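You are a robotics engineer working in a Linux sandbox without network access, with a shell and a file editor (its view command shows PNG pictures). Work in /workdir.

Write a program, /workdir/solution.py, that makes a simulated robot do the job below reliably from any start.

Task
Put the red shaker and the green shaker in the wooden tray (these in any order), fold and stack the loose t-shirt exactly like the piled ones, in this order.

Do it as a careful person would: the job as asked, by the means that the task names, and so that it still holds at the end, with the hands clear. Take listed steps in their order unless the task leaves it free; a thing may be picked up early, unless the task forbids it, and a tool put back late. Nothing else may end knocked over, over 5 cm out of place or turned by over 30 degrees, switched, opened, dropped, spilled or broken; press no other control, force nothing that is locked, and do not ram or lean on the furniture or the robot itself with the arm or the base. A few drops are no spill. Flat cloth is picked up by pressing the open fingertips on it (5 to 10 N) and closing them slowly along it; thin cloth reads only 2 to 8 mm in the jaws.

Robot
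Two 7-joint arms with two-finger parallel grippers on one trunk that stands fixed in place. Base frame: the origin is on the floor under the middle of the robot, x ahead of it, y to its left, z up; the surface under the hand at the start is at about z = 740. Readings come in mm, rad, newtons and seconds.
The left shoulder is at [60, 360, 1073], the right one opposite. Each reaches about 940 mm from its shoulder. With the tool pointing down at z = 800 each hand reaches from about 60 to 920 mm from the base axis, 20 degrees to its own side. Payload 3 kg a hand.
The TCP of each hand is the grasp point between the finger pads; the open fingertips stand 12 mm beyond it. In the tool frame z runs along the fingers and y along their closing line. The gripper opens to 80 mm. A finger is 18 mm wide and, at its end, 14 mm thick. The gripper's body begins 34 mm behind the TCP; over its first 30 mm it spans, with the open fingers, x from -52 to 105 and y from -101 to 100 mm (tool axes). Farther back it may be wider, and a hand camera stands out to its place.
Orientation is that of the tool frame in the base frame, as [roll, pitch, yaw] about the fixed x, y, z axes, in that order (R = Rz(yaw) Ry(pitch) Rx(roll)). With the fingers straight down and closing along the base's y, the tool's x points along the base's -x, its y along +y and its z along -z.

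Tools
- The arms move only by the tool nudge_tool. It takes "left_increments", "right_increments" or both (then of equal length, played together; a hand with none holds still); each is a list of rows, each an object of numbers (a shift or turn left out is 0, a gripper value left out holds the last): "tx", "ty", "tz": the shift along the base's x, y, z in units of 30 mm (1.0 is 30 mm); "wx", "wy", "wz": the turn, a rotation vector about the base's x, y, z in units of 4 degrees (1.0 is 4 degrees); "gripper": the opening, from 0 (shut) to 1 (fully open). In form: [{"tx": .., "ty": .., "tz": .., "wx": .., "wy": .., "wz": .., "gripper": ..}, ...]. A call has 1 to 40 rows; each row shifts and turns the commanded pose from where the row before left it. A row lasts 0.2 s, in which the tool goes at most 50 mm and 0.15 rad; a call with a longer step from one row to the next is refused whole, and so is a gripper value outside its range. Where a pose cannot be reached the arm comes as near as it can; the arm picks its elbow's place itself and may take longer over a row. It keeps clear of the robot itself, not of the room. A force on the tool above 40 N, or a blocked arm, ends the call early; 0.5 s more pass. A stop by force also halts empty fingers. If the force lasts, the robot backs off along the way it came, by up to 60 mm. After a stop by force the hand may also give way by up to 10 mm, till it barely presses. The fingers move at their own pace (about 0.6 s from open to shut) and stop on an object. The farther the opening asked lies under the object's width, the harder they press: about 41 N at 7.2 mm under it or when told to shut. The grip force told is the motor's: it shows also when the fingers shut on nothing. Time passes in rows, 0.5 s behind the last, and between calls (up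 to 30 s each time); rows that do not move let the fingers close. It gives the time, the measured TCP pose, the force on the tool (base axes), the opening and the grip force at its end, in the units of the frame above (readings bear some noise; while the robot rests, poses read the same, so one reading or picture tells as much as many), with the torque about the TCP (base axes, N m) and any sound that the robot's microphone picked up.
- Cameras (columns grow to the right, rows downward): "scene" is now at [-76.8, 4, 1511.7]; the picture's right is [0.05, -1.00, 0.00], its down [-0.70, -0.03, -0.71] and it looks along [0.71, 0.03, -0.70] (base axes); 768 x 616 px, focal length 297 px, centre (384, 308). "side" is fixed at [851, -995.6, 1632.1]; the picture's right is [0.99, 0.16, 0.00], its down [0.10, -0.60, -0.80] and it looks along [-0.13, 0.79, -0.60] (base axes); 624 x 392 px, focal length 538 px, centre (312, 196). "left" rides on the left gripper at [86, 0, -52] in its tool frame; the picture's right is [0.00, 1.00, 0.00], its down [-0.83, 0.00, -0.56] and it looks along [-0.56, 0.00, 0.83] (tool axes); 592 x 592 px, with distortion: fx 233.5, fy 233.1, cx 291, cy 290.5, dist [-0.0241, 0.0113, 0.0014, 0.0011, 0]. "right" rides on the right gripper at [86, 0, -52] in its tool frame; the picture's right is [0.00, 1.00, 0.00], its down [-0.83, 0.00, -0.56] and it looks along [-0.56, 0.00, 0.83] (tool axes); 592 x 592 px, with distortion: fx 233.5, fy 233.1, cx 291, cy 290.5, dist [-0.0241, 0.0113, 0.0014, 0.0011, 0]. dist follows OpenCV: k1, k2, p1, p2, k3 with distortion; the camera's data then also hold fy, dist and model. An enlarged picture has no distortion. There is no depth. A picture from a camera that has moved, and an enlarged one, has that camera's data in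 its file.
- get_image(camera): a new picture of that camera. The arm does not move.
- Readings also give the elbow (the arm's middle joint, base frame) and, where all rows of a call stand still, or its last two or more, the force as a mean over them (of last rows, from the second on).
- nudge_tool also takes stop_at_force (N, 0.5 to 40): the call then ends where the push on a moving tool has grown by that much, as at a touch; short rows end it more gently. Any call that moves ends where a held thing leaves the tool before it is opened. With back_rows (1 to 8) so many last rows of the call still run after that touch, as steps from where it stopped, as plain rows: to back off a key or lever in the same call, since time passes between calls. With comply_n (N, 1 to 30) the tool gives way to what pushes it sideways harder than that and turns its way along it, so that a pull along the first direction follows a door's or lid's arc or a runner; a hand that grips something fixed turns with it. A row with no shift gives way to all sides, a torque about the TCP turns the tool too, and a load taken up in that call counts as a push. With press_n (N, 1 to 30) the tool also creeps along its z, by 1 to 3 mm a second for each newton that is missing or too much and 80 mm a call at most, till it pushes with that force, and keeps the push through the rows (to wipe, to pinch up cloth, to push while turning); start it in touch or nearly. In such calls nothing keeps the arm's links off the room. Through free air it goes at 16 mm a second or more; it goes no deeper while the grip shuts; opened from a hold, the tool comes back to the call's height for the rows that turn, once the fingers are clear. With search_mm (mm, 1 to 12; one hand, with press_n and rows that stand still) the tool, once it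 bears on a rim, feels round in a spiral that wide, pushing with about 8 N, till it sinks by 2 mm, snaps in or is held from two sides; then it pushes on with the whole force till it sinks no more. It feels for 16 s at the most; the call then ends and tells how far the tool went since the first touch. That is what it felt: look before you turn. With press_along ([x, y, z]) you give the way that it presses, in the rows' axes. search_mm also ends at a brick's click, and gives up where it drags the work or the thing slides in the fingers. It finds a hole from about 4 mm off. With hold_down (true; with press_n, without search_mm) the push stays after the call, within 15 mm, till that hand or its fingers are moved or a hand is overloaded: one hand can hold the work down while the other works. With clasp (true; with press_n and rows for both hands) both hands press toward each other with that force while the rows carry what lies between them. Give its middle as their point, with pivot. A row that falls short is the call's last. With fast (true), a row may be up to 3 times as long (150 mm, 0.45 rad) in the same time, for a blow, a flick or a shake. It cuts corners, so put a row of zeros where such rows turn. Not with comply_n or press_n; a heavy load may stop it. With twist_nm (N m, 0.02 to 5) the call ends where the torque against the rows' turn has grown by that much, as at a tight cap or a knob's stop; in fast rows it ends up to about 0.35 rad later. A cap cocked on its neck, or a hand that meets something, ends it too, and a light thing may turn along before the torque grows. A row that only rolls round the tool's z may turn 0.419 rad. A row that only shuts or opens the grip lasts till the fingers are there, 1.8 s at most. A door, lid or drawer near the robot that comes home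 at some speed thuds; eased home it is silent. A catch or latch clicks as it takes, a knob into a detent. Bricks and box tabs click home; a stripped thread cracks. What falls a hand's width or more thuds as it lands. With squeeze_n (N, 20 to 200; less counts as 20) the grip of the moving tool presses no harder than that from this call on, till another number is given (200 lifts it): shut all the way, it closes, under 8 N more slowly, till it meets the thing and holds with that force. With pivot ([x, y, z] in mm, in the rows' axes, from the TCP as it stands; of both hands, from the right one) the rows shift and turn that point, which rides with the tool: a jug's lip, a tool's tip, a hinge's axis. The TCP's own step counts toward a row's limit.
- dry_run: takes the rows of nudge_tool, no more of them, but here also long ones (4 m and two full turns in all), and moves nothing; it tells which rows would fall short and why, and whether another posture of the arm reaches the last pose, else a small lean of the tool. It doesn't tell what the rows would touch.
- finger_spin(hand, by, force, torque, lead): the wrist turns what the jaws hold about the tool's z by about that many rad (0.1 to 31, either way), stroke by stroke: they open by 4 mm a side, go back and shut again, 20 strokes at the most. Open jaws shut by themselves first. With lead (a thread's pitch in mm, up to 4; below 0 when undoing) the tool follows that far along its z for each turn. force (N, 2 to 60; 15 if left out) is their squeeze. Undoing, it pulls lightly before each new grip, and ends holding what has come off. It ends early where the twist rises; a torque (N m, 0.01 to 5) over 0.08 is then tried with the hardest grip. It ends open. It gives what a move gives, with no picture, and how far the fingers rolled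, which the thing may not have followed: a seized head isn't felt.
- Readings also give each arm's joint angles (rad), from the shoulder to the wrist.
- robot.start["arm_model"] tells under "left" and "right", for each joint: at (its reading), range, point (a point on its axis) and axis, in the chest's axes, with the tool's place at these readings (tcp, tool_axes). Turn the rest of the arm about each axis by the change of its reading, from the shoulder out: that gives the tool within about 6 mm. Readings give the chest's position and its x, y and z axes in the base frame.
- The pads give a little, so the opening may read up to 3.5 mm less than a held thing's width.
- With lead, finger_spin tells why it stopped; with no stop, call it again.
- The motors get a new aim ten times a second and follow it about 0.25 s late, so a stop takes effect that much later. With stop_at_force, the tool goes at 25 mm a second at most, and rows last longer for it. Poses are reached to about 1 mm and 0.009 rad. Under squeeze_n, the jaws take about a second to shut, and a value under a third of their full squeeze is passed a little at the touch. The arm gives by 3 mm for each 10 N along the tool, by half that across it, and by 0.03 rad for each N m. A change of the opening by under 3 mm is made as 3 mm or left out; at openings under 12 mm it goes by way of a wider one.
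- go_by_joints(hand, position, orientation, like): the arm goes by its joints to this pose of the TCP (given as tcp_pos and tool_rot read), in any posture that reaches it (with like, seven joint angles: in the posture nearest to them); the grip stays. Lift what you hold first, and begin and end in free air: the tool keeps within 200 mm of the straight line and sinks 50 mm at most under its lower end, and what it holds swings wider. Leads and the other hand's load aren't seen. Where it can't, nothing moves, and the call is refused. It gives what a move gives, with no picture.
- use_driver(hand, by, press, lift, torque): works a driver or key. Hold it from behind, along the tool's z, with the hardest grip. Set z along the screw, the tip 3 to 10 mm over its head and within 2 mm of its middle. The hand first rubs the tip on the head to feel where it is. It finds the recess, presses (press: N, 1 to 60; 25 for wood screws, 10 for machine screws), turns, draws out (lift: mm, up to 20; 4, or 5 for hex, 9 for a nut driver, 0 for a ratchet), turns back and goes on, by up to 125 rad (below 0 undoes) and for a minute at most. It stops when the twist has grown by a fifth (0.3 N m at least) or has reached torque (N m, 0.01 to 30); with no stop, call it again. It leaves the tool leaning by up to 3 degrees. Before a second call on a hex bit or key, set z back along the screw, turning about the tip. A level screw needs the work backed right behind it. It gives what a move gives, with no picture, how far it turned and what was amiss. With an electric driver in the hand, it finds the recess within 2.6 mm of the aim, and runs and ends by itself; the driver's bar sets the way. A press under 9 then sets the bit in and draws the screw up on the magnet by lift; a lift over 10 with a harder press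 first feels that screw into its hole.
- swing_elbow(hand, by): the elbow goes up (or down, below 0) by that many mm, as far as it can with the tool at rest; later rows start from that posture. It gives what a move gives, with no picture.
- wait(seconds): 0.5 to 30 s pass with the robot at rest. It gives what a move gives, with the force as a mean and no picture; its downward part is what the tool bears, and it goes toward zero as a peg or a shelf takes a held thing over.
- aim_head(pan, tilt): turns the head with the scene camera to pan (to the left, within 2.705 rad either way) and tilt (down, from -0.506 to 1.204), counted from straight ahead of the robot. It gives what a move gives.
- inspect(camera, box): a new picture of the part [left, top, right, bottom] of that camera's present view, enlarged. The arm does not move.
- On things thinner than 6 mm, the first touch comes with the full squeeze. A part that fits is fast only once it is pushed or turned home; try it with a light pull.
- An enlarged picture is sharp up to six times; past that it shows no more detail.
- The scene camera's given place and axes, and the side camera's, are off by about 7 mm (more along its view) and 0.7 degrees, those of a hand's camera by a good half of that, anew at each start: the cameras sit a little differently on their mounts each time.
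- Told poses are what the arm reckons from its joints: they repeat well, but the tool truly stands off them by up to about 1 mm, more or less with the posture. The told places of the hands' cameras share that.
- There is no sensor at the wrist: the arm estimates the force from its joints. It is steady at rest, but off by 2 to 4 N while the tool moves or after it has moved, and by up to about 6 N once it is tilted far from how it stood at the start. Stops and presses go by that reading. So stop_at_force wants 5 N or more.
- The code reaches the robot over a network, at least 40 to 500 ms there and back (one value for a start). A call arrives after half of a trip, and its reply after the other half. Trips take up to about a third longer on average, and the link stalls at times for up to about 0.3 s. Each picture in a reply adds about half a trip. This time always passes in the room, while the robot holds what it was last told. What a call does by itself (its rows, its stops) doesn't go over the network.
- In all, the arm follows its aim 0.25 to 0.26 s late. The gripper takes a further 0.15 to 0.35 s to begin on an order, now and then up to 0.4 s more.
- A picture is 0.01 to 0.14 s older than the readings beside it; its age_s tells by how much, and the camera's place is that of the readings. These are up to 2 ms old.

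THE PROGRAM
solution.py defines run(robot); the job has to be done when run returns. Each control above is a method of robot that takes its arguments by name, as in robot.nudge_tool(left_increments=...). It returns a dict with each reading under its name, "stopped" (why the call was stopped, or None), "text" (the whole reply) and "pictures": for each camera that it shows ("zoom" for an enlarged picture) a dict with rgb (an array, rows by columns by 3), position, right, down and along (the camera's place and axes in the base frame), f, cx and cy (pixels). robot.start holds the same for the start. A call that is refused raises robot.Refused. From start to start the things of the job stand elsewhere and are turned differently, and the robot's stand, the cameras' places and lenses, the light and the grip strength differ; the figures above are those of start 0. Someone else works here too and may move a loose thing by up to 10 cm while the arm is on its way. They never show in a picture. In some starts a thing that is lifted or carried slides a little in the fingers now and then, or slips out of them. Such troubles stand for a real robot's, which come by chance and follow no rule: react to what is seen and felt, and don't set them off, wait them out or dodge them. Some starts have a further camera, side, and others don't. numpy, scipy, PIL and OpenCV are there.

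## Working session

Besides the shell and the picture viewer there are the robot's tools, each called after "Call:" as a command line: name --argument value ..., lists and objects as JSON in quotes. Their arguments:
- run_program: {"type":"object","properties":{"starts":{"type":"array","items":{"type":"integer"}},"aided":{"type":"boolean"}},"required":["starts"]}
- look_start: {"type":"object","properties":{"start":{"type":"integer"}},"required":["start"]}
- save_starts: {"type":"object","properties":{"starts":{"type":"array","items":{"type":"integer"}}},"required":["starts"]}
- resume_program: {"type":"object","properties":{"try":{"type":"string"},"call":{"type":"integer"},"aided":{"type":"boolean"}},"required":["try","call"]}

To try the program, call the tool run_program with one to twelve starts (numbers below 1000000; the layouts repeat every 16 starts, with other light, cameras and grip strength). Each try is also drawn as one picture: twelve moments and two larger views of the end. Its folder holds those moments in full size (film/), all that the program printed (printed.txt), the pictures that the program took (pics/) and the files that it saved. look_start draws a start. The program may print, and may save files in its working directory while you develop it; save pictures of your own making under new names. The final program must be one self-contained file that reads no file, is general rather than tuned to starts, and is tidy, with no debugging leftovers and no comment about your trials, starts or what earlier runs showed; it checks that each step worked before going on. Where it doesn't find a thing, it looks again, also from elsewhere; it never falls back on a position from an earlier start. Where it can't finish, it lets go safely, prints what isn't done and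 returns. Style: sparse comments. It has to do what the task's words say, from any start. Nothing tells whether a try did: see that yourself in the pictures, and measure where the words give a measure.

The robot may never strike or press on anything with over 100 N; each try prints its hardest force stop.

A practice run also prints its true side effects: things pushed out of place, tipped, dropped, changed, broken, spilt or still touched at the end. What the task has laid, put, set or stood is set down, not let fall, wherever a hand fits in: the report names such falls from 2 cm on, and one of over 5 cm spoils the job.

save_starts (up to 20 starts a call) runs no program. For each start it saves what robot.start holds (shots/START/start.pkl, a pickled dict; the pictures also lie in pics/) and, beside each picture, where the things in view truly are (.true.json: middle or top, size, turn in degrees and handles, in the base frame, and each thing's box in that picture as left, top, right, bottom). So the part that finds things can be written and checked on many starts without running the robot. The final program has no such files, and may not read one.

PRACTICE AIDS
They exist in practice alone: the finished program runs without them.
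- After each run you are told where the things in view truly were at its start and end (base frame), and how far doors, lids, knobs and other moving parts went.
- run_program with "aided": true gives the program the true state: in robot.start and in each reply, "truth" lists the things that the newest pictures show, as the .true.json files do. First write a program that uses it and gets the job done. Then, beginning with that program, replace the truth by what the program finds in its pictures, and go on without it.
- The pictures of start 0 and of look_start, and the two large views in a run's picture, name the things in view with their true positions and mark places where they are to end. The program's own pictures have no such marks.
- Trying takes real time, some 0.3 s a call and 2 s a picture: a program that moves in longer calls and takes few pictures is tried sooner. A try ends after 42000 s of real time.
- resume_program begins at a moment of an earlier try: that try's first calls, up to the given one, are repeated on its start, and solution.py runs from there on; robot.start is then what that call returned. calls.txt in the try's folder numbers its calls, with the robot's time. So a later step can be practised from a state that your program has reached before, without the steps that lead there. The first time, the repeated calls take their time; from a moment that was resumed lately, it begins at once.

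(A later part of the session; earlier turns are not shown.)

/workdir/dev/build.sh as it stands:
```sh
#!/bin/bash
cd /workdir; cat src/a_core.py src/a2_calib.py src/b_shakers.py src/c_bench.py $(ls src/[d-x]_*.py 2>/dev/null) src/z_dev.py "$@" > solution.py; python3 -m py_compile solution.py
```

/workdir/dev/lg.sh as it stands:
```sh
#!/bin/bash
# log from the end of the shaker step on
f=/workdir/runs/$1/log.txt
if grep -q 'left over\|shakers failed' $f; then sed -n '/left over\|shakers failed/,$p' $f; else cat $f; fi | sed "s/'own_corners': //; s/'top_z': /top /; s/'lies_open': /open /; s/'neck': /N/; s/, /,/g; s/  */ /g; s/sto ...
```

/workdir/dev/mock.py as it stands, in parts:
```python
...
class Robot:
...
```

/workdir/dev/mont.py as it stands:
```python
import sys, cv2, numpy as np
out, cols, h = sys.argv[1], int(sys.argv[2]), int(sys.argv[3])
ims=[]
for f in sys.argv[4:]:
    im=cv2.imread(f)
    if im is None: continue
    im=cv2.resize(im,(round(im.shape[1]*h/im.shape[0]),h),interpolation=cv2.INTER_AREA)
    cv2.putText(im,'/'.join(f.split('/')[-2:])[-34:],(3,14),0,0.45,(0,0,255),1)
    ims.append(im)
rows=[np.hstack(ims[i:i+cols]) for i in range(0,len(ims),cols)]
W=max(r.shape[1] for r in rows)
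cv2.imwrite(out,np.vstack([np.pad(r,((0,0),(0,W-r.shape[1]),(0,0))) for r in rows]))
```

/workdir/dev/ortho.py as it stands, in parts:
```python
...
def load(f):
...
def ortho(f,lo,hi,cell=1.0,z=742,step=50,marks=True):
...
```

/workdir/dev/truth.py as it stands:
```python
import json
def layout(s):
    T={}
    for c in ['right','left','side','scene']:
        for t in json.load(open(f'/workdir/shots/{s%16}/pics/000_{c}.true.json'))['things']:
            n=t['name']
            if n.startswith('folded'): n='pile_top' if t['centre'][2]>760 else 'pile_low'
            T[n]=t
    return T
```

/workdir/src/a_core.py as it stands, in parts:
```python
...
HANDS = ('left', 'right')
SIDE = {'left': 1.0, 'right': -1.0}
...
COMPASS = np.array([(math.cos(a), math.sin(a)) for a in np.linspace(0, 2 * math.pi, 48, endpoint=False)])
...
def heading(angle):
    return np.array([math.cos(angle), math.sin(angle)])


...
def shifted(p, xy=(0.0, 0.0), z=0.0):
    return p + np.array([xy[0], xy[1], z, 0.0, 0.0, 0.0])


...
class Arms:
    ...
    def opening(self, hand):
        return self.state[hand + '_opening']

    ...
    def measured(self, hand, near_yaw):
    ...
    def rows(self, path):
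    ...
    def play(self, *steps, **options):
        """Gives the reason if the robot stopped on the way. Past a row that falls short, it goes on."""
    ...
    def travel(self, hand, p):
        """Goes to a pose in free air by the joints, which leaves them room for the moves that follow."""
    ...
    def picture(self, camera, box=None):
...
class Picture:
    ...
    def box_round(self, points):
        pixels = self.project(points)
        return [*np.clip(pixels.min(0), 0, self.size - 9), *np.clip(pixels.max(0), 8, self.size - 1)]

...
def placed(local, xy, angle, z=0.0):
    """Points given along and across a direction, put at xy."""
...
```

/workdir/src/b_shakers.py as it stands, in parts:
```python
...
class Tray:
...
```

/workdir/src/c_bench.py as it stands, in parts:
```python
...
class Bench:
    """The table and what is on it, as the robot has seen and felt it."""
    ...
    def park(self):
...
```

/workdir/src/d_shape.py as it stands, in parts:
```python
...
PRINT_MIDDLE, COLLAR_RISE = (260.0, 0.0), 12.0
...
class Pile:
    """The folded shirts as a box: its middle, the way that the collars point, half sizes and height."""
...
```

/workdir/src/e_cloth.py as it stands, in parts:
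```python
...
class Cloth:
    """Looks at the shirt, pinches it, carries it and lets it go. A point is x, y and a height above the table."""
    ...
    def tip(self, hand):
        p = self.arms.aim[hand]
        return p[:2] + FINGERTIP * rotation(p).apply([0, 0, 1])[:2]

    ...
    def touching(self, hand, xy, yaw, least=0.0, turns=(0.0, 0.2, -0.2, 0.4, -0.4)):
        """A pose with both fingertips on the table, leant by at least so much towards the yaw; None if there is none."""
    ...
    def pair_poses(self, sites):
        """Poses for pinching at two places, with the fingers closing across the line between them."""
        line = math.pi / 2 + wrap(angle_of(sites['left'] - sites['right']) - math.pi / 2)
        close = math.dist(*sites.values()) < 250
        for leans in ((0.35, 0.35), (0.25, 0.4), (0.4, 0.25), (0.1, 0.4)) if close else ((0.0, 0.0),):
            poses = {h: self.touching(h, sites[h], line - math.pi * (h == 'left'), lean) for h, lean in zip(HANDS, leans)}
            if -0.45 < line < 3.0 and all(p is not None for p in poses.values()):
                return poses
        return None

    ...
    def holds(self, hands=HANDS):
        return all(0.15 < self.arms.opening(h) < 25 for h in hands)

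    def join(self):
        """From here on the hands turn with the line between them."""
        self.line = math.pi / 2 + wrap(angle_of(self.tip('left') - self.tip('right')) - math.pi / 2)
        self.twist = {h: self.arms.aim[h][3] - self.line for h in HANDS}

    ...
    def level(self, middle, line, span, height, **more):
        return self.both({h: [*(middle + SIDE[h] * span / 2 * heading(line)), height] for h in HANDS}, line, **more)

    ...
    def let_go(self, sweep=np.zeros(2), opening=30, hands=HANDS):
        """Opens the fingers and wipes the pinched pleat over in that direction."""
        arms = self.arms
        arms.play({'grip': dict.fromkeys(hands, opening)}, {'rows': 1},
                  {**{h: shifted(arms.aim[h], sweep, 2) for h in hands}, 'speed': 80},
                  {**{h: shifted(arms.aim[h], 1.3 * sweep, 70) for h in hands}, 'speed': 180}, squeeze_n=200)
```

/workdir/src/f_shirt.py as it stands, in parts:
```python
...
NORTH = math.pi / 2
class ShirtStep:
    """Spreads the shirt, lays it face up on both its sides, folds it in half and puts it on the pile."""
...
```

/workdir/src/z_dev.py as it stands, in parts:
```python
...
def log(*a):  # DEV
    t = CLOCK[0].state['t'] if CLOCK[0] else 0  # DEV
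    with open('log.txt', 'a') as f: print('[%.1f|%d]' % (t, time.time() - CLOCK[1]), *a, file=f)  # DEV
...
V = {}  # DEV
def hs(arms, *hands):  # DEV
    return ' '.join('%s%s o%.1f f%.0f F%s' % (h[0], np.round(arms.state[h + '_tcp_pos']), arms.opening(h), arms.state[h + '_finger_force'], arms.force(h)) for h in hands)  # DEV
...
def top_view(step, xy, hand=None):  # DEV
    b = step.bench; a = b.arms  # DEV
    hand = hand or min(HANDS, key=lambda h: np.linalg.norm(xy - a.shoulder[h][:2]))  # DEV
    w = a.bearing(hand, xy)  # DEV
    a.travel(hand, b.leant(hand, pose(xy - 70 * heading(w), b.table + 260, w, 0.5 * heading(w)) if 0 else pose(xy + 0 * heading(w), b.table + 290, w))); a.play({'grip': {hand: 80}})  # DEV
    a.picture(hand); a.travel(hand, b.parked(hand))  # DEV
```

View /workdir/tmp/m.png

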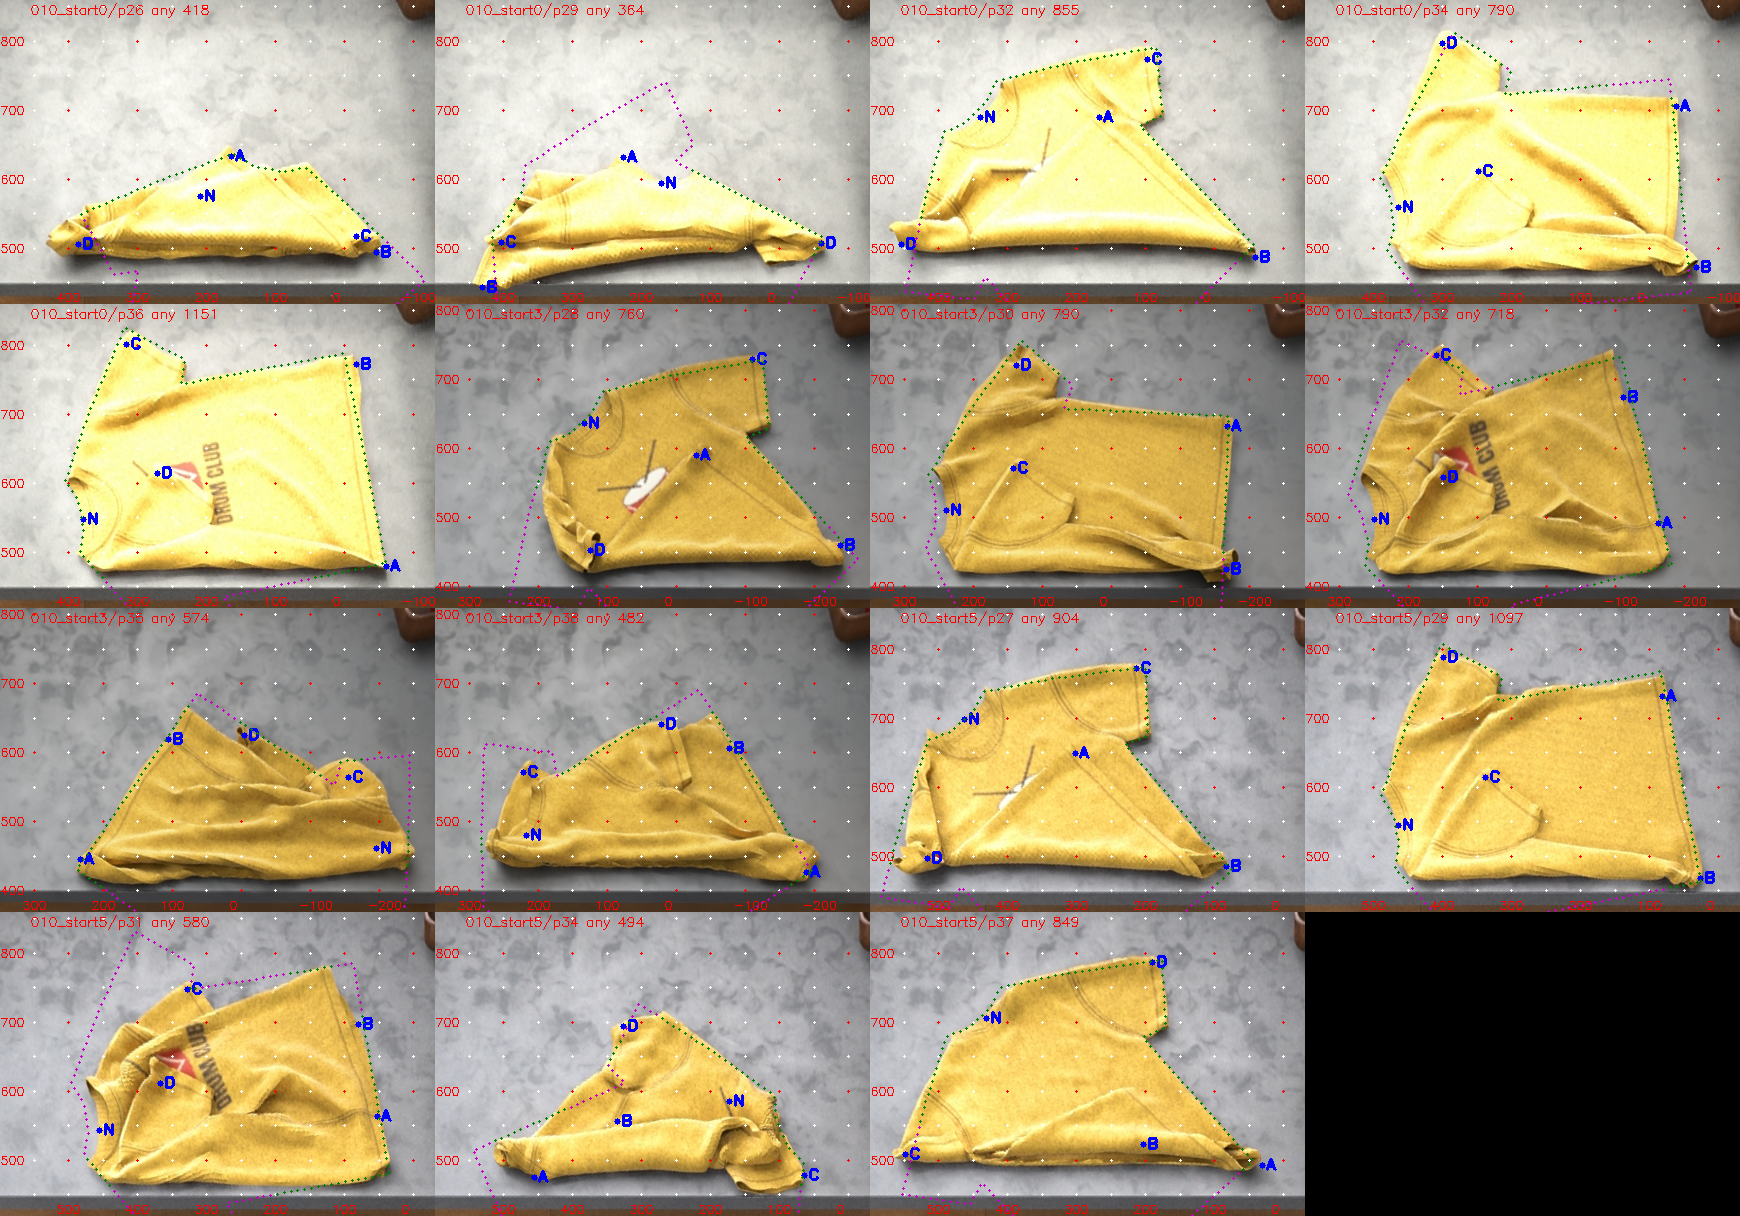

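```bash
cd /workdir && nproc; sed -n '108,135p' runs/010_start6/calls.txt | cut -c1-150; head -30 runs/010_start6/log.txt | grep -v "scene\|left {\|right {" | cut -c1-200; grep -h "shut" runs/009_start*/log.txt | sed 's/F\[[^]]*\]//g; s/np.float64//g' | cut -c1-150 | head -50; ls runs/010_start6 | head -20
```

```text
2
108 235.3 s nudge_tool
109 235.4 s inspect
110 241.5 s nudge_tool
111 243.8 s nudge_tool
112 248.0 s nudge_tool
113 248.1 s inspect
114 250.2 s go_by_joints
115 251.4 s nudge_tool
116 251.5 s get_image
117 253.9 s go_by_joints
118 258.0 s go_by_joints
119 262.0 s go_by_joints
120 265.4 s nudge_tool
121 272.0 s nudge_tool
122 275.8 s nudge_tool
123 275.9 s inspect
124 276.0 s get_image
125 279.8 s nudge_tool
126 282.4 s nudge_tool
127 288.3 s nudge_tool
128 288.4 s inspect
129 290.6 s go_by_joints
130 293.0 s nudge_tool
131 293.0 s get_image
132 295.6 s go_by_joints
133 300.1 s go_by_joints
134 301.9 s nudge_tool
135 304.5 s nudge_tool
[15.2|57] calib 732 meet 447 flat 155 [-0.3   1.12  0.79  0.14 -0.16 -0.56  0.59  0.2  -0.86 -0.69  0.75  0.55  0.17 -0.22 -0.58 -0.01  0.57 -0.47]
[15.2|57] front 447.2646450488441 back 979.7450463931268
[25.3|80] left told [552.75 334.55 732.     0.     0.     0.  ] off [ 0.55  0.85 20.1   0.    0.   -0.  ] stopped in row 9 (left hand): the force on the tool changed by as much as was asked; the comma
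[33.6|101] right told [672.75  13.55 732.     0.     0.     0.  ] off [ 1.15 -0.35 20.6  -0.   -0.    0.  ] stopped in row 8 (right hand): the force on the tool changed by as much as was asked; the co
[34.9|104] {'left': np.float64(752.1), 'right': np.float64(752.6)}
[38.9|117] eggs {'red': array([767.36,  63.23]), 'green': array([569.08,  41.15])} tray [895.73 -81.53] 0.9855473998415616 inside []
[44.3|131] egg red [769.01  65.51] 0.9653552228175051 [768.25  65.05 764.9    0.97   0.19   0.12]
[46.5|138] egg red [769.01  63.2 ] 0.92526550307935 [768.33  62.79 764.92   0.93   0.17   0.1 ]
[51.6|220] gripped 40.8 21.6
[57.4|261] tray [897.14 -81.49] 0.9841104278829903 [73.53 53.72] other None
[57.4|262] dry every row is in reach
[62.0|278] right told [ 879.01 -107.21  772.93    3.59    0.39    0.19] off [ 0.29  0.71  2.47 -0.    0.   -0.  ] stopped in row 1 (right hand): the force on the tool changed by as much as was asked; 
[62.0|278] release [ 879.01 -107.21  772.93    3.59    0.39    0.19] at [ 0.29  0.71  2.47 -0.    0.   -0.  ] [0.4 1.8 2.4] 40.3
[71.3|309] eggs {'red': array([ 887.11, -106.99]), 'green': array([568.07,  41.36])} tray [895.53 -81.46] 0.9853365547320552 inside ['red']
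[132.1|546] shut l[796.  88. 756.] o5.2 f41  dz [(3.3)]
[151.7|1317] shut r[583.  85. 756.] o7.8 f5  dz [(3.7)]
[182.4|1972] shut l[504. -13. 758.] o6.7 f23  dz [(5.4)]
[201.2|2565] shut r[568.  17. 755.] o4.1 f12  dz [(2.5)]
[241.2|3297] shut l[506. -35. 754.] o4.8 f8  dz [(1.9)]
[256.8|3782] shut r[647. -27. 754.] o2.6 f41  dz [(2.2)]
[285.2|4357] shut l[733. 252. 755.] o4.1 f7  r[505. -40. 755.] o3.0 f40  dz [(2.3), (2.8)]
[312.2|4867] shut l[634. 395. 755.] o4.1 f6  r[709.  30. 755.] o2.6 f41  dz [(2.3), (2.6)]
[339.1|5271] shut l[647. 375. 755.] o4.1 f8  r[672.   3. 755.] o4.1 f7  dz [(2.3), (2.4)]
[365.6|5674] shut l[784. 306. 755.] o1.9 f41  r[711.  12. 755.] o4.1 f6  dz [(2.2), (2.6)]
[389.6|6072] shut l[667.   8. 755.] o5.9 f5  r[490.  -8. 756.] o4.1 f41  dz [(1.2), (2.8)]
[146.8|622] shut l[620. -45. 754.] o6.6 f23  dz [(1.6)]
[164.2|1261] shut r[ 473. -120.  754.] o4.9 f36  dz [(2.2)]
[191.5|1841] shut l[584.  82. 755.] o2.1 f37  r[ 331. -157.  757.] o4.1 f36  dz [(2.5), (5.1)]
[229.7|2490] shut l[498. 239. 755.] o4.1 f6  r[ 530. -132.  754.] o2.8 f37  dz [(2.3), (2.2)]
[273.2|3085] shut l[340. 251. 758.] o4.0 f36  dz [(4.4)]
[289.1|3672] shut r[ 507. -129.  754.] o3.7 f37  dz [(2.0)]
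[324.3|4334] shut l[ 358. -206.  756.] o4.7 f37  dz [(3.1)]
[340.2|4804] shut r[ 495. -192.  754.] o3.1 f37  dz [(2.2)]
[381.4|5349] shut l[578. -21. 755.] o4.1 f37  dz [(2.6)]
[397.7|5823] shut r[ 489. -133.  755.] o3.5 f29  dz [(2.4)]
[121.5|574] shut l[ 665. -116.  754.] o5.4 f30  dz [(2.1)]
[137.1|1128] shut r[ 553. -129.  755.] o5.0 f30  dz [(2.1)]
[166.0|1869] shut l[678.  23. 755.] o5.0 f4  r[ 453. -247.  757.] o2.8 f30  dz [(2.5), (4.4)]
[190.6|2317] shut l[590. 180. 756.] o4.4 f5  r[ 622. -191.  755.] o3.2 f30  dz [(2.7), (2.3)]
[211.0|2679] shut l[595. 209. 757.] o2.8 f30  r[ 667. -157.  755.] o2.2 f30  dz [(3.7), (2.6)]
[232.0|3261] shut l[740. 139. 755.] o2.0 f30  r[ 678. -150.  754.] o2.8 f30  dz [(2.3), (1.5)]
[251.6|3618] shut l[ 626. -159.  760.] o2.2 f30  r[ 449. -181.  756.] o2.8 f30  dz [(6.4), (2.4)]
[303.9|4664] shut l[456.  38. 759.] o6.2 f13  dz [(6.4)]
[318.5|5113] shut r[587. -26. 755.] o3.8 f30  dz [(2.6)]
[152.6|624] shut l[ 672. -242.  757.] o4.5 f43  dz [(3.8)]
[169.2|1229] shut r[ 468. -252.  755.] o4.6 f43  dz [(2.6)]
[225.4|1995] shut l[509.  48. 755.] o3.5 f43  dz [(2.9)]
[242.2|2465] shut r[ 560. -239.  756.] o4.5 f32  dz [(3.2)]
[273.6|3093] shut l[529.  48. 754.] o3.7 f7  r[ 560. -322.  755.] o3.8 f12  dz [(2.2), (2.3)]
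[305.8|3706] shut l[539.  85. 756.] o3.8 f7  r[ 609. -274.  755.] o4.3 f8  dz [(2.9), (2.7)]
[338.1|4332] shut l[547.  70. 755.] o3.4 f6  r[ 563. -299.  755.] o4.5 f12  dz [(2.1), (2.4)]
[368.9|4795] shut l[680.  -6. 780.] o0.0 f30  r[ 618. -299.  754.] o2.4 f43  dz [(27.5), (2.0)]
[132.7|614] shut l[746. 180. 756.] o7.1 f21  dz [(3.6)]
[147.7|1138] shut r[586. 144. 755.] o3.9 f34  dz [(2.5)]
[179.5|1756] shut l[716. 356. 754.] o3.9 f9  r[499.  74. 755.] o4.8 f9  dz [(2.2), (3.2)]
[210.3|2394] shut l[474. 103. 759.] o7.1 f20  dz [(6.6)]
[225.8|2879] shut r[662. 166. 756.] o4.4 f34  dz [(2.9)]
[263.6|3686] shut l[511. 120. 756.] o7.1 f17  dz [(4.3)]
[278.4|4171] shut r[638. 236. 760.] o5.1 f24  dz [(6.3)]
[313.1|4795] shut l[508. 124. 759.] o5.3 f34  dz [(6.6)]
[328.7|5221] shut r[645. 209. 757.] o7.4 f25  dz [(3.7)]
[369.4|5926] shut l[496. 117. 763.] o6.7 f16  dz [(10.7)]
[388.5|6439] shut r[523. 180. 755.] o8.5 f4  dz [(2.6)]
[353.2|1466] shut l[802. 116. 755.] o4.8 f44  dz [(2.8)]
bare.png
calls.txt
film
film.png
log.txt
p01.jpg
p01.pkl
p02.jpg
p02.pkl
p03.jpg
p03.pkl
p04.jpg
p04.pkl
p05.jpg
p05.pkl
p06.jpg
p06.pkl
p07.jpg
p07.pkl
p08.jpg
```

```bash
cd /workdir && python3 dev/mont.py tmp/a1.png 2 560 runs/010_start4/p22.jpg runs/010_start4/p23.jpg
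```

```text
(no output)
```

View /workdir/tmp/a1.png

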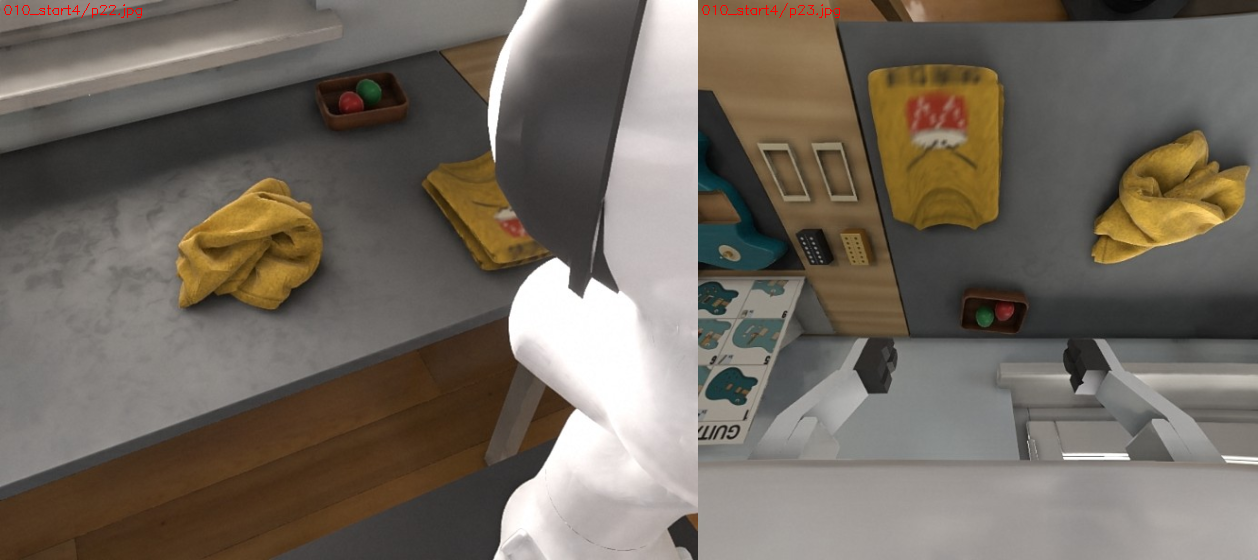

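```bash
cd /workdir && cat > dev/mkresume.py <<'E'
# mkresume.py RUN_startS > dev/state.py : constants for a resumed experiment
import sys,pickle,re,glob,numpy as np
run=sys.argv[1]; d='/workdir/runs/'+run; k=int(run.split('start')[1])%16
L=open(d+'/log.txt').read()
mounts={}
for f in sorted(glob.glob(d+'/p*.pkl'))[11:]:
    data,st,cam,m=pickle.load(open(f,'rb'))
    if m is not None: mounts[cam]=np.round(m,6).tolist()
    if len(mounts)==3: break
s=pickle.load(open('/workdir/shots/%d/start.pkl'%k,'rb'))
num=r'(-?[\d.]+(?:e-?\d+)?)'
front,back=map(float,re.search('front %s back %s'%(num,num),L).groups())
touch=list(map(float,re.search(r"'left': np.float64\(%s\), 'right': np.float64\(%s\)"%(num,num),L).groups()))
pile=list(map(float,re.search(r'pile \[ *%s +%s *\] %s \[ *%s +%s *\] %s room %s %s'%((num,)*8),L).groups()))
tray=list(map(float,re.findall(r'tray \[ *%s +%s *\] %s inside'%((num,)*3),L)[-1]))
print('STATE =',dict(mounts=mounts,front=front,back=back,touch=touch,pile=pile,tray=tray,model={h:{'point':[list(map(float,s['arm_model'][h]['point'][0]))]} for h in('left','right')}))
print('''
def resumed(robot, cls=None):
    S = STATE
    class R:
        def __getattr__(s, n): return getattr(robot, n)
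    r = R(); r.start = {'arm_model': S['model'], 'chest position': [0, 0, 1073.0], **robot.start}
    if 'pictures' not in r.start: r.start['pictures'] = {}
    r.start['pictures'] = {**r.start['pictures'], 'side': None}
    b = Bench(r); b.front, b.back = S['front'], S['back']; b.touch = dict(zip(HANDS, S['touch']))
    b.arms.mounts = {k: np.array(v) for k, v in S['mounts'].items()}
    p = S['pile']; b.middle = np.array([p[0] + 60, p[1] + 190])
    b.head_view = b.arms.picture('scene')
    tray = Tray.__new__(Tray); tray.centre, tray.angle, tray.half = np.array(S['tray'][:2]), S['tray'][2], np.array([74., 54.])
    pile = Pile.__new__(Pile); pile.table, pile.centre, pile.angle, pile.half, pile.height = b.table, np.array(p[:2]), p[2], np.array(p[3:5]), p[5]
    Cloth.measure_pile = lambda s, *a: pile
    Cloth.measure_room = lambda s, *a: (p[6], p[7])
    b.overview = lambda: None
    step = (cls or ShirtStep)(b, tray)
    return step
def zoom(b, camera, xy, r=170, z=(0, 60)):
    pts = [[*(np.array(xy) + r * d), b.table + h] for d in COMPASS for h in z]
    if camera == 'side':
        if not hasattr(b, 'side_view'): b.side_view = b.arms.picture('side')
        b.arms.picture('side', b.side_view.box_round(pts))
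    else: b.arms.picture('scene', b.head_view.box_round(pts))
def finale(step, c=None):
    b = step.bench
    b.park(); c = step.cloth.pile.centre if c is None else c
    zoom(b, 'scene', c); zoom(b, 'side', c); top_view(step, c, 'right')
    log([{k: v for k, v in t.items() if k in ('centre', 'corners', 'top_z', 'size', 'yaw')} for t in b.arms.state.get('truth') or [] if 'shirt' in t['name']])
''')
E
python3 dev/mkresume.py 010_start6 > dev/state.py; head -c 900 dev/state.py
python3 - <<'E'
p='/workdir/src/e_cloth.py'; s=open(p).read()
s=s.replace('''        for leans in ((0.35, 0.35), (0.25, 0.4), (0.4, 0.25), (0.1, 0.4)) if close else ((0.0, 0.0),):
            poses = {h: self.touching(h, sites[h], line - math.pi * (h == 'left'), lean) for h, lean in zip(HANDS, leans)}
            if -0.45 < line < 3.0 and all(p is not None for p in poses.values()):''','''        far = max(HANDS, key=lambda h: sites[h][0])
        for lean in (0.35, 0.2, 0.05, -0.1, -0.3) if close else (0.0,):
            poses = {h: self.touching(h, sites[h], line - math.pi * (h == 'left'), lean if h == far else 0.35 * close) for h in HANDS}
            if -0.45 < line < 3.6 and all(p is not None for p in poses.values()):''')
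open(p,'w').write(s)
E
cat > dev/r1.py <<'E'
import traceback
def pinch2(cloth, poses, opening, thickness, press, rows):
    """rows: per hand, over how many rows the fingers close"""
    arms = cloth.arms
    above = lambda height: {h: shifted(p, z=height) for h, p in poses.items()}
    for h, p in poses.items():
        arms.travel(h, shifted(p, (0, 110 * SIDE[h]), 160))
    arms.play({**above(90), 'grip': opening}, above(thickness + 25), {**above(thickness + 1), 'speed': 60})
    log('down', hs(arms, *poses), [arms.measured(h, p[3]) - p for h, p in poses.items()])
    n = max(rows.values())
    closing = [{'grip': {h: (opening[h] * (1 - (k - n + rows[h]) / rows[h]) if k > n - rows[h] else opening[h]) for h in poses}} for k in range(1, n + 1)]
    for c in closing[:-1]:
        for h in poses: c['grip'][h] = max(c['grip'][h], 13.0)
    arms.play({**{h: arms.aim[h] for h in poses}, 'rows': 4}, *closing, {'rows': 1}, press_n=press, **V.get('kw', {}))
    log('shut', hs(arms, *poses), 'dz', [round(arms.aim[h][2] - p[2], 1) for h, p in poses.items()])
    if min(arms.state[h + '_finger_force'] for h in poses) < 20:
        arms.play({'grip': dict.fromkeys(poses, 0)}, squeeze_n=200)
        log('again', hs(arms, *poses))
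    return cloth.holds(poses)
def run(robot):
    step = resumed(robot)
    cloth, arms, b, pile = step.cloth, step.arms, step.bench, step.cloth.pile
    try:
        V.update(kw={})
        origin, angle = np.array([584.56, 15.6]), math.radians(89)
        start, edges, inset = 206, (96, -93), 14
        sites = {'left': placed((start, edges[0] - inset), origin, angle), 'right': placed((start, edges[1] + inset), origin, angle)}
        poses = cloth.pair_poses(sites); log(poses)
        pinch2(cloth, poses, {'left': 54, 'right': 54}, 7, 9, {'left': 10, 'right': 10})
        cloth.join()
        tips = {h: cloth.tip(h) for h in HANDS}
        middle, span = (tips['left'] + tips['right']) / 2, math.dist(*tips.values()) + 6
        high = 265
        arms.play({**{h: shifted(arms.aim[h], 3 * SIDE[h] * heading(cloth.line), high) for h in HANDS}, 'speed': 150})
        log('lifted', hs(arms, *HANDS)); zoom(b, 'side', middle, 150, (0, 300))
        way, line = heading(pile.angle), pile.angle + NORTH
        end = pile.centre + (COLLAR_RISE / 2 - step.length / 2 + 10) * way
        top = pile.height + 225
        begin = end + (225 + 45) * way
        arms.play(cloth.level(np.array([620., 60.]), (line + cloth.line) / 2, span, high + 25, speed=170), cloth.level(begin + [0, 0], line, span, high + 25, speed=170), cloth.level(begin, line, span, top, speed=100), {'rows': 2})
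        log('over', hs(arms, *HANDS)); zoom(b, 'scene', begin, 150, (0, 300)); zoom(b, 'side', begin, 150, (0, 300))
        arms.play(cloth.level(end, line, span, pile.height + 18, speed=130))
        log('laid', hs(arms, *HANDS))
        cloth.let_go(-22 * way)
    except Exception as e:
        log(traceback.format_exc()); print(repr(e))
    finale(step)
E
dev/build.sh dev/state.py dev/r1.py
cat > dev/mockr.py <<'E'
import sys; sys.path.insert(0,'/workdir/dev'); sys.argv=sys.argv[:2]
import mock, solution as S, numpy as np
k=int(sys.argv[1]); open('log.txt','w').close()
r=mock.Robot(k)
for h in S.HANDS: r.st[h+'_tcp_pos']=[330,600*S.SIDE[h],1120]
r.start={**r.st,'pictures':r.start['pictures']}
old=S.ShirtStep.__init__
def init(s,*a): old(s,*a); r.arms=s.arms; r.step=s
S.ShirtStep.__init__=init
S.run(r)
print('\n'.join(l[:230] for l in open('log.txt').read().split('\n') if ' None' not in l))
E
python3 dev/mockr.py 6
```

```text
STATE = {'mounts': {'scene': [1.198482, -1.53077, -5.763535, -0.000147, 0.006878, -0.005668], 'right': [1.770309, 0.601081, -3.452133, -0.00413, 0.004496, 0.003313], 'left': [-0.91478, 3.355971, 3.167785, 0.000865, -0.00094, -0.003384]}, 'front': 447.2646450488441, 'back': 979.7450463931268, 'touch': [752.1, 752.6], 'pile': [594.17, -158.1, 0.07684843325713363, 98.52, 89.05, 35.0, -62.80408364047902, 589.548903359482], 'tray': [894.98, -81.82, 0.9874284390862651], 'model': {'left': {'point': [[60.0, 360.0, 0.0]]}, 'right': {'point': [[60.0, -360.0, 0.0]]}}}

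def resumed(robot, cls=None):
    S = STATE
    class R:
        def __getattr__(s, n): return getattr(robot, n)
    r = R(); r.start = {'arm_model': S['model'], 'chest position': [0, 0, 1073.0], **robot.start}
    if 'pictures' not in r.start: r.start['pictures'] = {}
    r.start['pictures'] = {**r.start['pictures'], 'side': None}
 [0.3|0] pile [ 594.17 -158.1 ] 0.07684843325713363 [98.52 89.05] 35.0 room -62.80408364047902 589.548903359482 size 183.1 221.04
[0.3|0] {'left': array([502.05, 223.07, 753.43,  -0.02,   0.35,  -0.01]), 'right': array([663.85, 218.87, 753.84,   3.52,   0.28,   0.11])}
[3.3|0] travel left [502.05 333.07 913.43  -0.02   0.35  -0.01] [ 0.06 -0.34  0.    2.33  0.    1.1   0.04]  [0. 0. 0. 0. 0. 0.]
[6.3|0] travel right [663.85 108.87 913.84   3.52   0.28   0.11] [ 0.66  0.69  0.    1.16  0.    1.1  -2.86]  [0. 0. 0. 0. 0. 0.]
[8.4|0] down l[502. 223. 761.] o54.0 f0 F[0. 0. 0.] r[664. 219. 762.] o54.0 f0 F[0. 0. 0.] [array([0., 0., 8., 0., 0., 0.]), array([0., 0., 8., 0., 0., 0.])]
[12.1|0] shut l[502. 223. 761.] o3.0 f0 F[0. 0. 0.] r[664. 219. 762.] o3.0 f0 F[0. 0. 0.] dz [np.float64(8.0), np.float64(8.0)]
[13.0|0] again l[502. 223. 761.] o3.0 f0 F[0. 0. 0.] r[664. 219. 762.] o3.0 f0 F[0. 0. 0.]
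[15.5|0] lifted l[ 499.  223. 1026.] o3.0 f0 F[0. 0. 0.] r[ 667.  219. 1027.] o3.0 f0 F[0. 0. 0.]
[20.8|0] over l[ 762.  -57. 1013.] o3.0 f0 F[0. 0. 0.] r[ 776. -232. 1014.] o3.0 f0 F[0. 0. 0.]
[24.9|0] laid l[493. -78. 806.] o3.0 f0 F[0. 0. 0.] r[ 507. -253.  807.] o3.0 f0 F[0. 0. 0.]
[34.5|1] travel right [ 594.17 -158.1  1030.      0.36    0.      0.  ] [ 0.36  0.07  0.    2.05  0.    1.1  -0.  ]  [0. 0. 0. 0. 0. 0.]
[38.7|1] travel right [ 330. -600. 1120.    0.    0.    0.] [-0.73 -0.6   0.    2.5   0.    1.1  -0.73]  [0. 0. 0. 0. 0. 0.]
[38.7|1] []
```

```bash
cd /workdir && python3 - <<'E'
p='/workdir/src/e_cloth.py'; s=open(p).read()
s=s.replace('''            poses = {h: self.touching(h, sites[h], line - math.pi * (h == 'left'), lean if h == far else 0.35 * close) for h in HANDS}
''','''            poses = {h: self.touching(h, sites[h], line - math.pi * (h == 'left'), lean if h == far else 0.35 * close,
                                      (0.0, 0.12, -0.12) if close else (0.0, 0.2, -0.2, 0.4, -0.4)) for h in HANDS}
''')
open(p,'w').write(s)
E
dev/build.sh dev/state.py dev/r1.py; python3 dev/mockr.py 6 | head -5
```

```text
[0.3|0] pile [ 594.17 -158.1 ] 0.07684843325713363 [98.52 89.05] 35.0 room -62.80408364047902 589.548903359482 size 183.1 221.04
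[0.3|0] {'left': array([502.05, 223.07, 753.43,  -0.02,   0.35,  -0.01]), 'right': array([663.72, 218.89, 753.86,   3.24,   0.29,   0.11])}
[3.3|0] travel left [502.05 333.07 913.43  -0.02   0.35  -0.01] [ 0.06 -0.34  0.    2.33  0.    1.1   0.04]  [0. 0. 0. 0. 0. 0.]
[6.3|0] travel right [663.72 108.89 913.86   3.24   0.29   0.11] [ 0.66  0.69  0.    1.16  0.    1.1  -2.58]  [ 0.  0.  0.  0. -0. -0.]
[8.4|0] down l[502. 223. 761.] o54.0 f0 F[0. 0. 0.] r[664. 219. 762.] o54.0 f0 F[0. 0. 0.] [array([0., 0., 8., 0., 0., 0.]), array([ 0.,  0.,  8.,  0., -0., -0.])]
```

Call:
resume_program --try "010_start6" --call 113 --aided true

```text
start 6: the program ran to its end; ended at 302 s after 27 calls; force stops 0; side effects: none; picture: runs/011_start6/film.png
truly, at the start (base frame, mm): red shaker middle [771.0, 68.0, 760.0], turned 60.0 degrees; shaker tray top [897.0, -81.0, 745.0], turned -123.0 degrees; green shaker middle [571.0, 43.0, 760.0], turned 69.0 degrees; yellow t-shirt middle [722.0, 197.0, 766.0], its own corners (two of the hem, then the upper outer ends) [[740.0, 190.0, 741.0], [706.0, 248.0, 741.0], [684.0, 284.0, 745.0], [788.0, 123.0, 741.0]], the middle of its top edge [722.0, 312.0, 741.0], 24% lying open; folded yellow t-shirt middle [599.0, -158.0, 771.0], turned -85.0 degrees; folded yellow t-shirt middle [611.0, -151.0, 750.0], turned -88.0 degrees; pickup ring middle [625.0, -335.0, 744.0], turned -90.0 degrees; pickup ring middle [625.0, -420.0, 744.0], turned -90.0 degrees; gold pickup middle [760.0, -335.0, 752.0], turned -90.0 degrees
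truly, at the end (base frame, mm): red shaker middle [873.0, -116.0, 764.0], turned 131.0 degrees; shaker tray top [896.0, -81.0, 745.0], turned -124.0 degrees; green shaker middle [902.0, -69.0, 764.0], turned -77.0 degrees; yellow t-shirt middle [622.0, -69.0, 780.0], its own corners (two of the hem, then the upper outer ends) [[648.0, -21.0, 756.0], [741.0, -130.0, 742.0], [716.0, -25.0, 741.0], [647.0, -111.0, 786.0]], the middle of its top edge [689.0, -36.0, 754.0], 29% lying open; tension nut middle [599.0, 698.0, 818.0], turned -90.0 degrees
```

```bash
cd /workdir && dev/lg.sh 011_start6 250 | grep -v travel | head -50; python3 dev/mont.py tmp/a1.png 3 520 runs/011_start6/p{03,04,05,06,07,08}.jpg; ls runs/011_start6/*.jpg
```

```text
[248.1|2416] p01 scene {top 763,[[551,23,742],[647,23,742],[533,347,751],[624,321,741]],open 0.53,N[581,439,742]}
[249.1|2418] pile [ 594.17 -158.1 ] 0.07684843325713363 [98.52 89.05] 35.0 room -62.80408364047902 589.548903359482 size 183.1 221.04
[249.1|2418] {'left': array([502.05,223.07,753.43, -0.02, 0.35, -0.01]),'right': array([663.72,218.89,753.86, 3.24, 0.29, 0.11])}
[257.6|2435] left told [502.05 223.07 843.43 -0.02 0.35 -0.01] off [ 0.05 1.43 0.97 -0. 0. 0. ] []
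[257.6|2435] right told [663.72 218.89 843.86 3.24 0.29 0.11] off [-0.02 -9.99 5.74 -0. 0. -0. ] ['ow 3 (row 3: the arm would meet the other arm; short by 11.0 mm and 0.0 rad)']
[258.4|2437] left told [502.05 223.07 814.43 -0.02 0.35 -0.01] off [ 0.05 0.93 -0.33 0. 0. -0.01] []
[258.4|2437] right told [663.72 218.89 814.86 3.24 0.29 0.11] off [ 0.18 -8.19 31.24 0. 0. -0. ] ['ow 1 (row 1: the arm would meet the other arm; short by 32.0 mm and 0.0 rad)']
[260.1|2440] left told [502.05 223.07 785.43 -0.02 0.35 -0.01] off [-0.15 -0.57 0.97 0.01 -0. 0.01] []
[260.1|2440] right told [663.72 218.89 785.86 3.24 0.29 0.11] off [ 0.38 -2.69 19.84 0. 0. -0. ] ['ow 2 (row 2: the arm would meet the other arm; short by 20.0 mm and 0.0 rad)']
[261.0|2446] left told [502.05 223.07 773.43 -0.02 0.35 -0.01] off [ 0.15 0.63 -0.23 -0. -0. 0. ] []
[261.0|2446] right told [663.72 218.89 773.86 3.24 0.29 0.11] off [-0.22 -2.19 18.24 0. 0. -0. ] ['ow 1 (row 1: the arm would meet the other arm; short by 19.0 mm and 0.0 rad)']
[262.5|2465] left told [502.05 223.07 761.43 -0.02 0.35 -0.01] off [-0.45 -0.47 0.37 -0. -0. -0.01] []
[262.5|2465] right told [663.72 218.89 761.86 3.24 0.29 0.11] off [-0.32 -0.99 22.94 0. 0. 0. ] ['ow 1 (row 1: the arm would meet the other arm; short by 24.0 mm and 0.0 rad)']
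[262.5|2465] down l[502. 223. 762.] o54.0 f0 F[ 2.2 -0.4 0.8] r[663. 218. 785.] o53.8 f0 F[-0.3 0.4 0.9] [array([-0.45,-0.47, 8.37,-0. ,-0. ,-0.01]),array([-0.32,-0.99,30.94, 0. , 0. , 0. ])]
[271.3|2664] right told [663.4 217.9 784.8 3.25 0.29 0.11] off [ 13.5 2. -26.2 -0.01 0. 0. ] []
[271.3|2664] shut l[503. 226. 757.] o6.2 f15 F[-6. 12. 5.1] r[677. 220. 759.] o0.0 f34 F[-3. 2.8 8.8] dz [np.float64(3.8),np.float64(4.7)]
[272.1|2682] again l[503. 226. 757.] o6.2 f15 F[-5.9 12.1 5.2] r[677. 220. 759.] o0.0 f34 F[-2.9 2.9 8.6]
[273.6|2714] left told [ 500.2 226.58 1022.2 -0.02 0.38 -0.06] off [ 2.9 -2.78 -177.8 -0.01 -0.01 0.04] stopped in row 5 (left hand): the arm was blocked (hand on the other arm); the commanded pose is now the measu []
[273.6|2714] right told [ 679.9 219.82 1023.6 3.24 0.29 0.11] off [ -7.3 3.58 -178.8 0.01 0. 0. ] stopped in row 5 (left hand): the arm was blocked (hand on the other arm); the commanded pose is now the measu []
[273.6|2714] lifted l[503. 224. 844.] o6.2 f15 F[-0.6 -0.9 0.7] r[673. 223. 845.] o0.0 f34 F[-0.1 0.8 1.2]
[278.9|2831] over l[ 763. -52. 1012.] o4.8 f44 F[-0.5 0.4 0.7] r[ 778. -239. 1010.] o0.0 f34 F[ 0. 1.5 -0.2]
[278.9|2835] p04 scene {top 1019,[[760,-31,818],[732,-117,742],[758,-35,741],[761,-120,844]],open 0.13,N[774,-48,789]}
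[282.7|2935] laid l[495. -72. 805.] o4.8 f44 F[4.2 0.8 3. ] r[ 509. -260. 803.] o0.0 f34 F[ 0.2 0.4 -0.1]
[294.5|3021] p06 scene {top 816,[[648,-21,756],[741,-130,742],[716,-25,741],[647,-111,786]],open 0.29,N[689,-36,754]}
[298.8|3030] p08 right {top 816,[[648,-21,756],[741,-130,742],[716,-25,741],[647,-111,786]],open 0.29,N[689,-36,754]}
[301.6|3035] [{'centre': [622.0,-69.0,780.0],'corners': [[473.0,-77.0,799.0],[697.0,-206.0,797.0],[762.0,-31.0,744.0],[642.0,30.0,743.0]],top 816.0}]
runs/011_start6/p01.jpg
runs/011_start6/p02.jpg
runs/011_start6/p03.jpg
runs/011_start6/p04.jpg
runs/011_start6/p05.jpg
runs/011_start6/p06.jpg
runs/011_start6/p07.jpg
runs/011_start6/p08.jpg
```

View /workdir/tmp/a1.png

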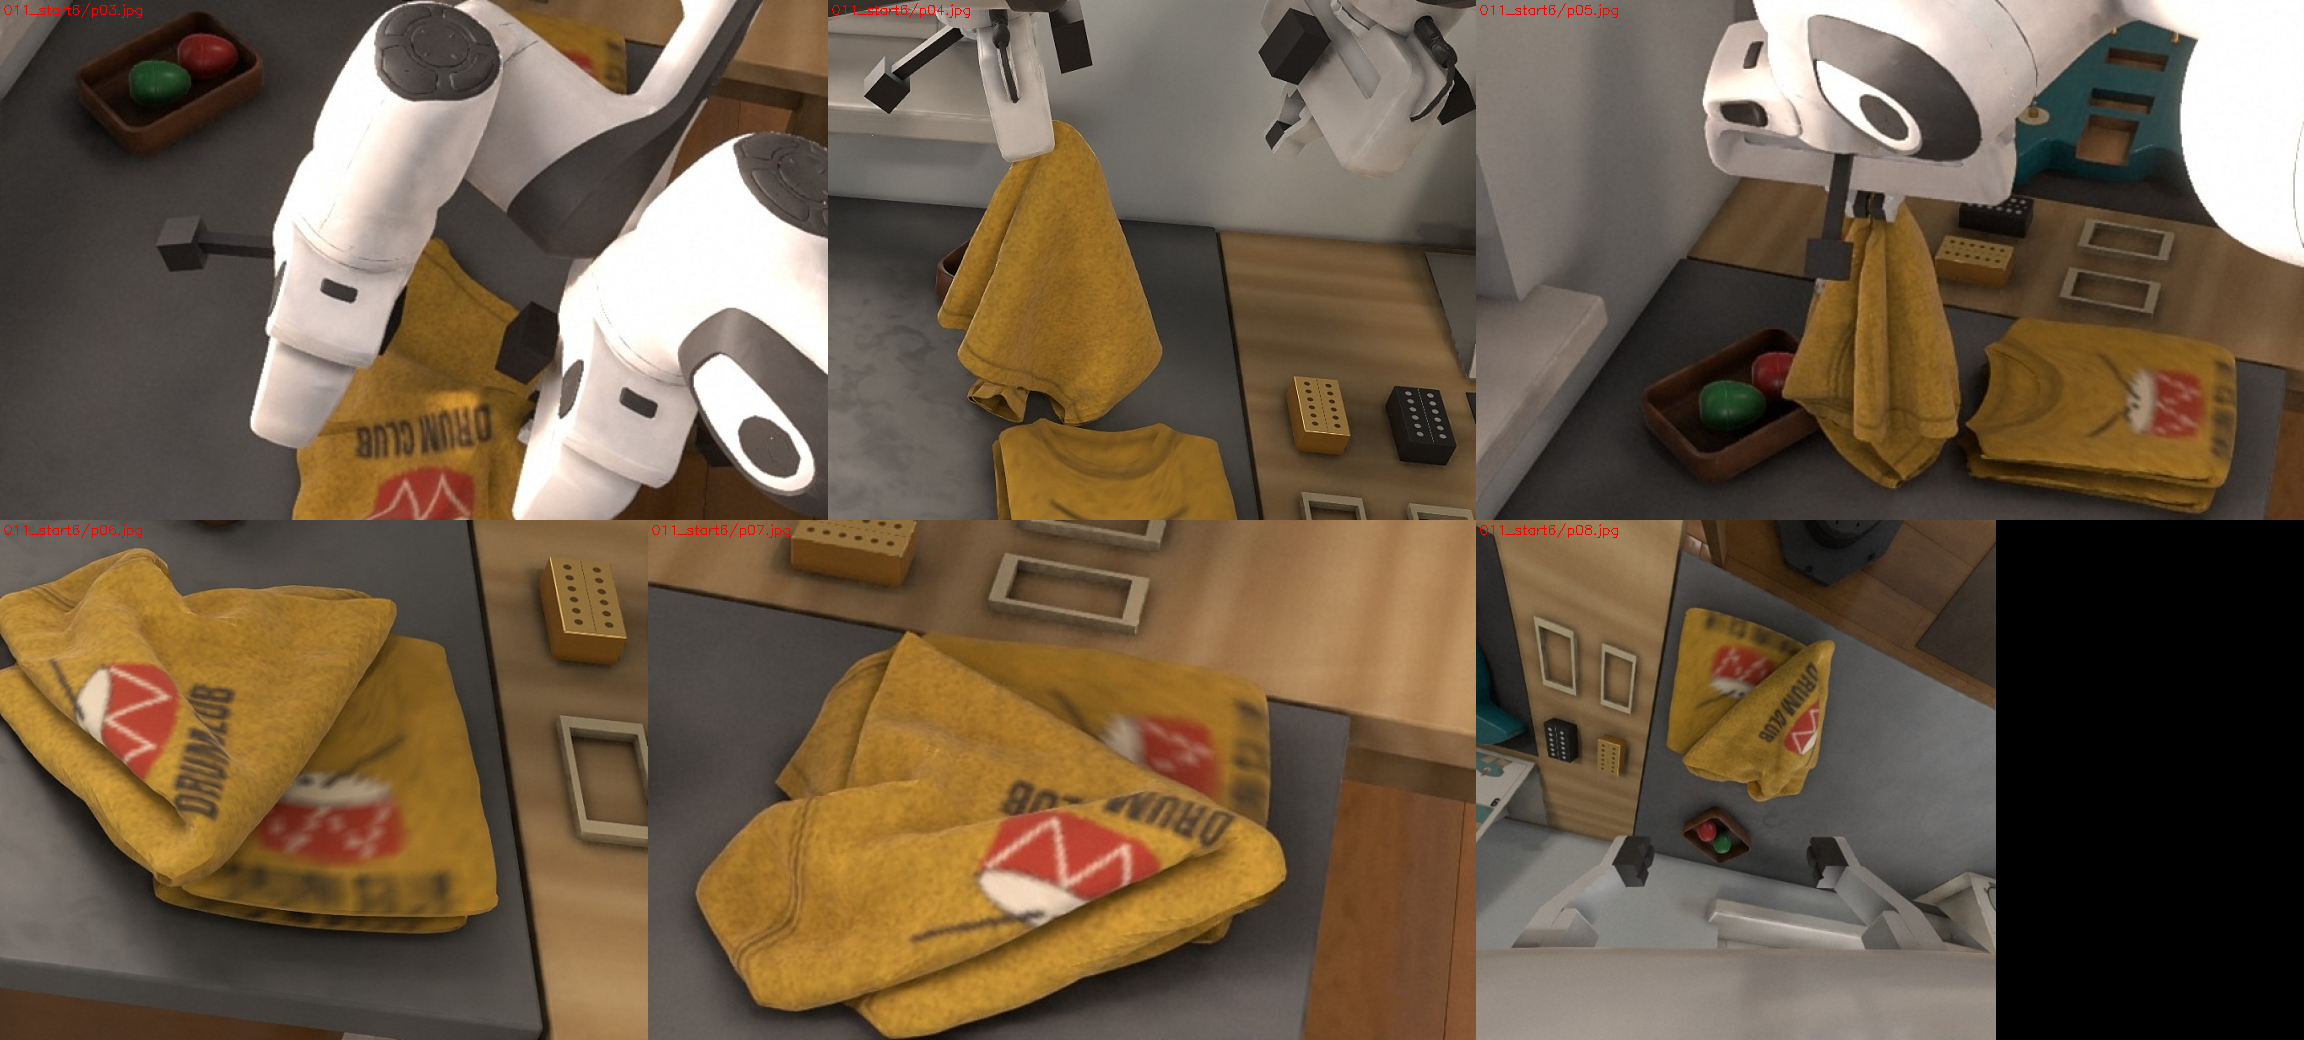

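```bash
cd /workdir && cat > dev/trails.py <<'E'
import sys,re,cv2,numpy as np
sys.path.insert(0,'/workdir/dev')
from ortho import ortho
ims=[]
for run in sys.argv[2:]:
    L=open('/workdir/runs/%s/log.txt'%run).read().split('\n')
    for i,l in enumerate(L):
        if '] ends' in l:
            p=re.search(r' (p\d+) scene',L[i-1]).group(1)
            sh=next((x for x in L[i:i+12] if '] shut' in x),None)
            if not sh: continue
            c=np.array([float(v) for v in re.search(r'shut [lr]\[ *(-?[\d.]+) +(-?[\d.]+)',sh).groups()])
            im,px=ortho('/workdir/runs/%s/%s.pkl'%(run,p),c-[150,70],c+[150,260],1.15)
            cv2.line(im,px(c-[23,0]),px(c+[23,0]),(0,0,255),2)
            cv2.putText(im,run[1:3]+run[9:]+p,(30,14),0,0.45,(0,0,255),1); ims.append(im)
cols=int(sys.argv[1]); h,w=ims[0].shape[:2]; ims=[cv2.resize(i,(w,h)) for i in ims]
while len(ims)%cols: ims.append(ims[0]*0)
cv2.imwrite('/workdir/tmp/m.png',np.vstack([np.hstack(ims[i:i+cols]) for i in range(0,len(ims),cols)]))
E
python3 dev/trails.py 6 010_start0 010_start3 010_start5 010_start6 010_start15 009_start0 009_start3 009_start4 009_start6 009_start15
```

```text
(no output)
```

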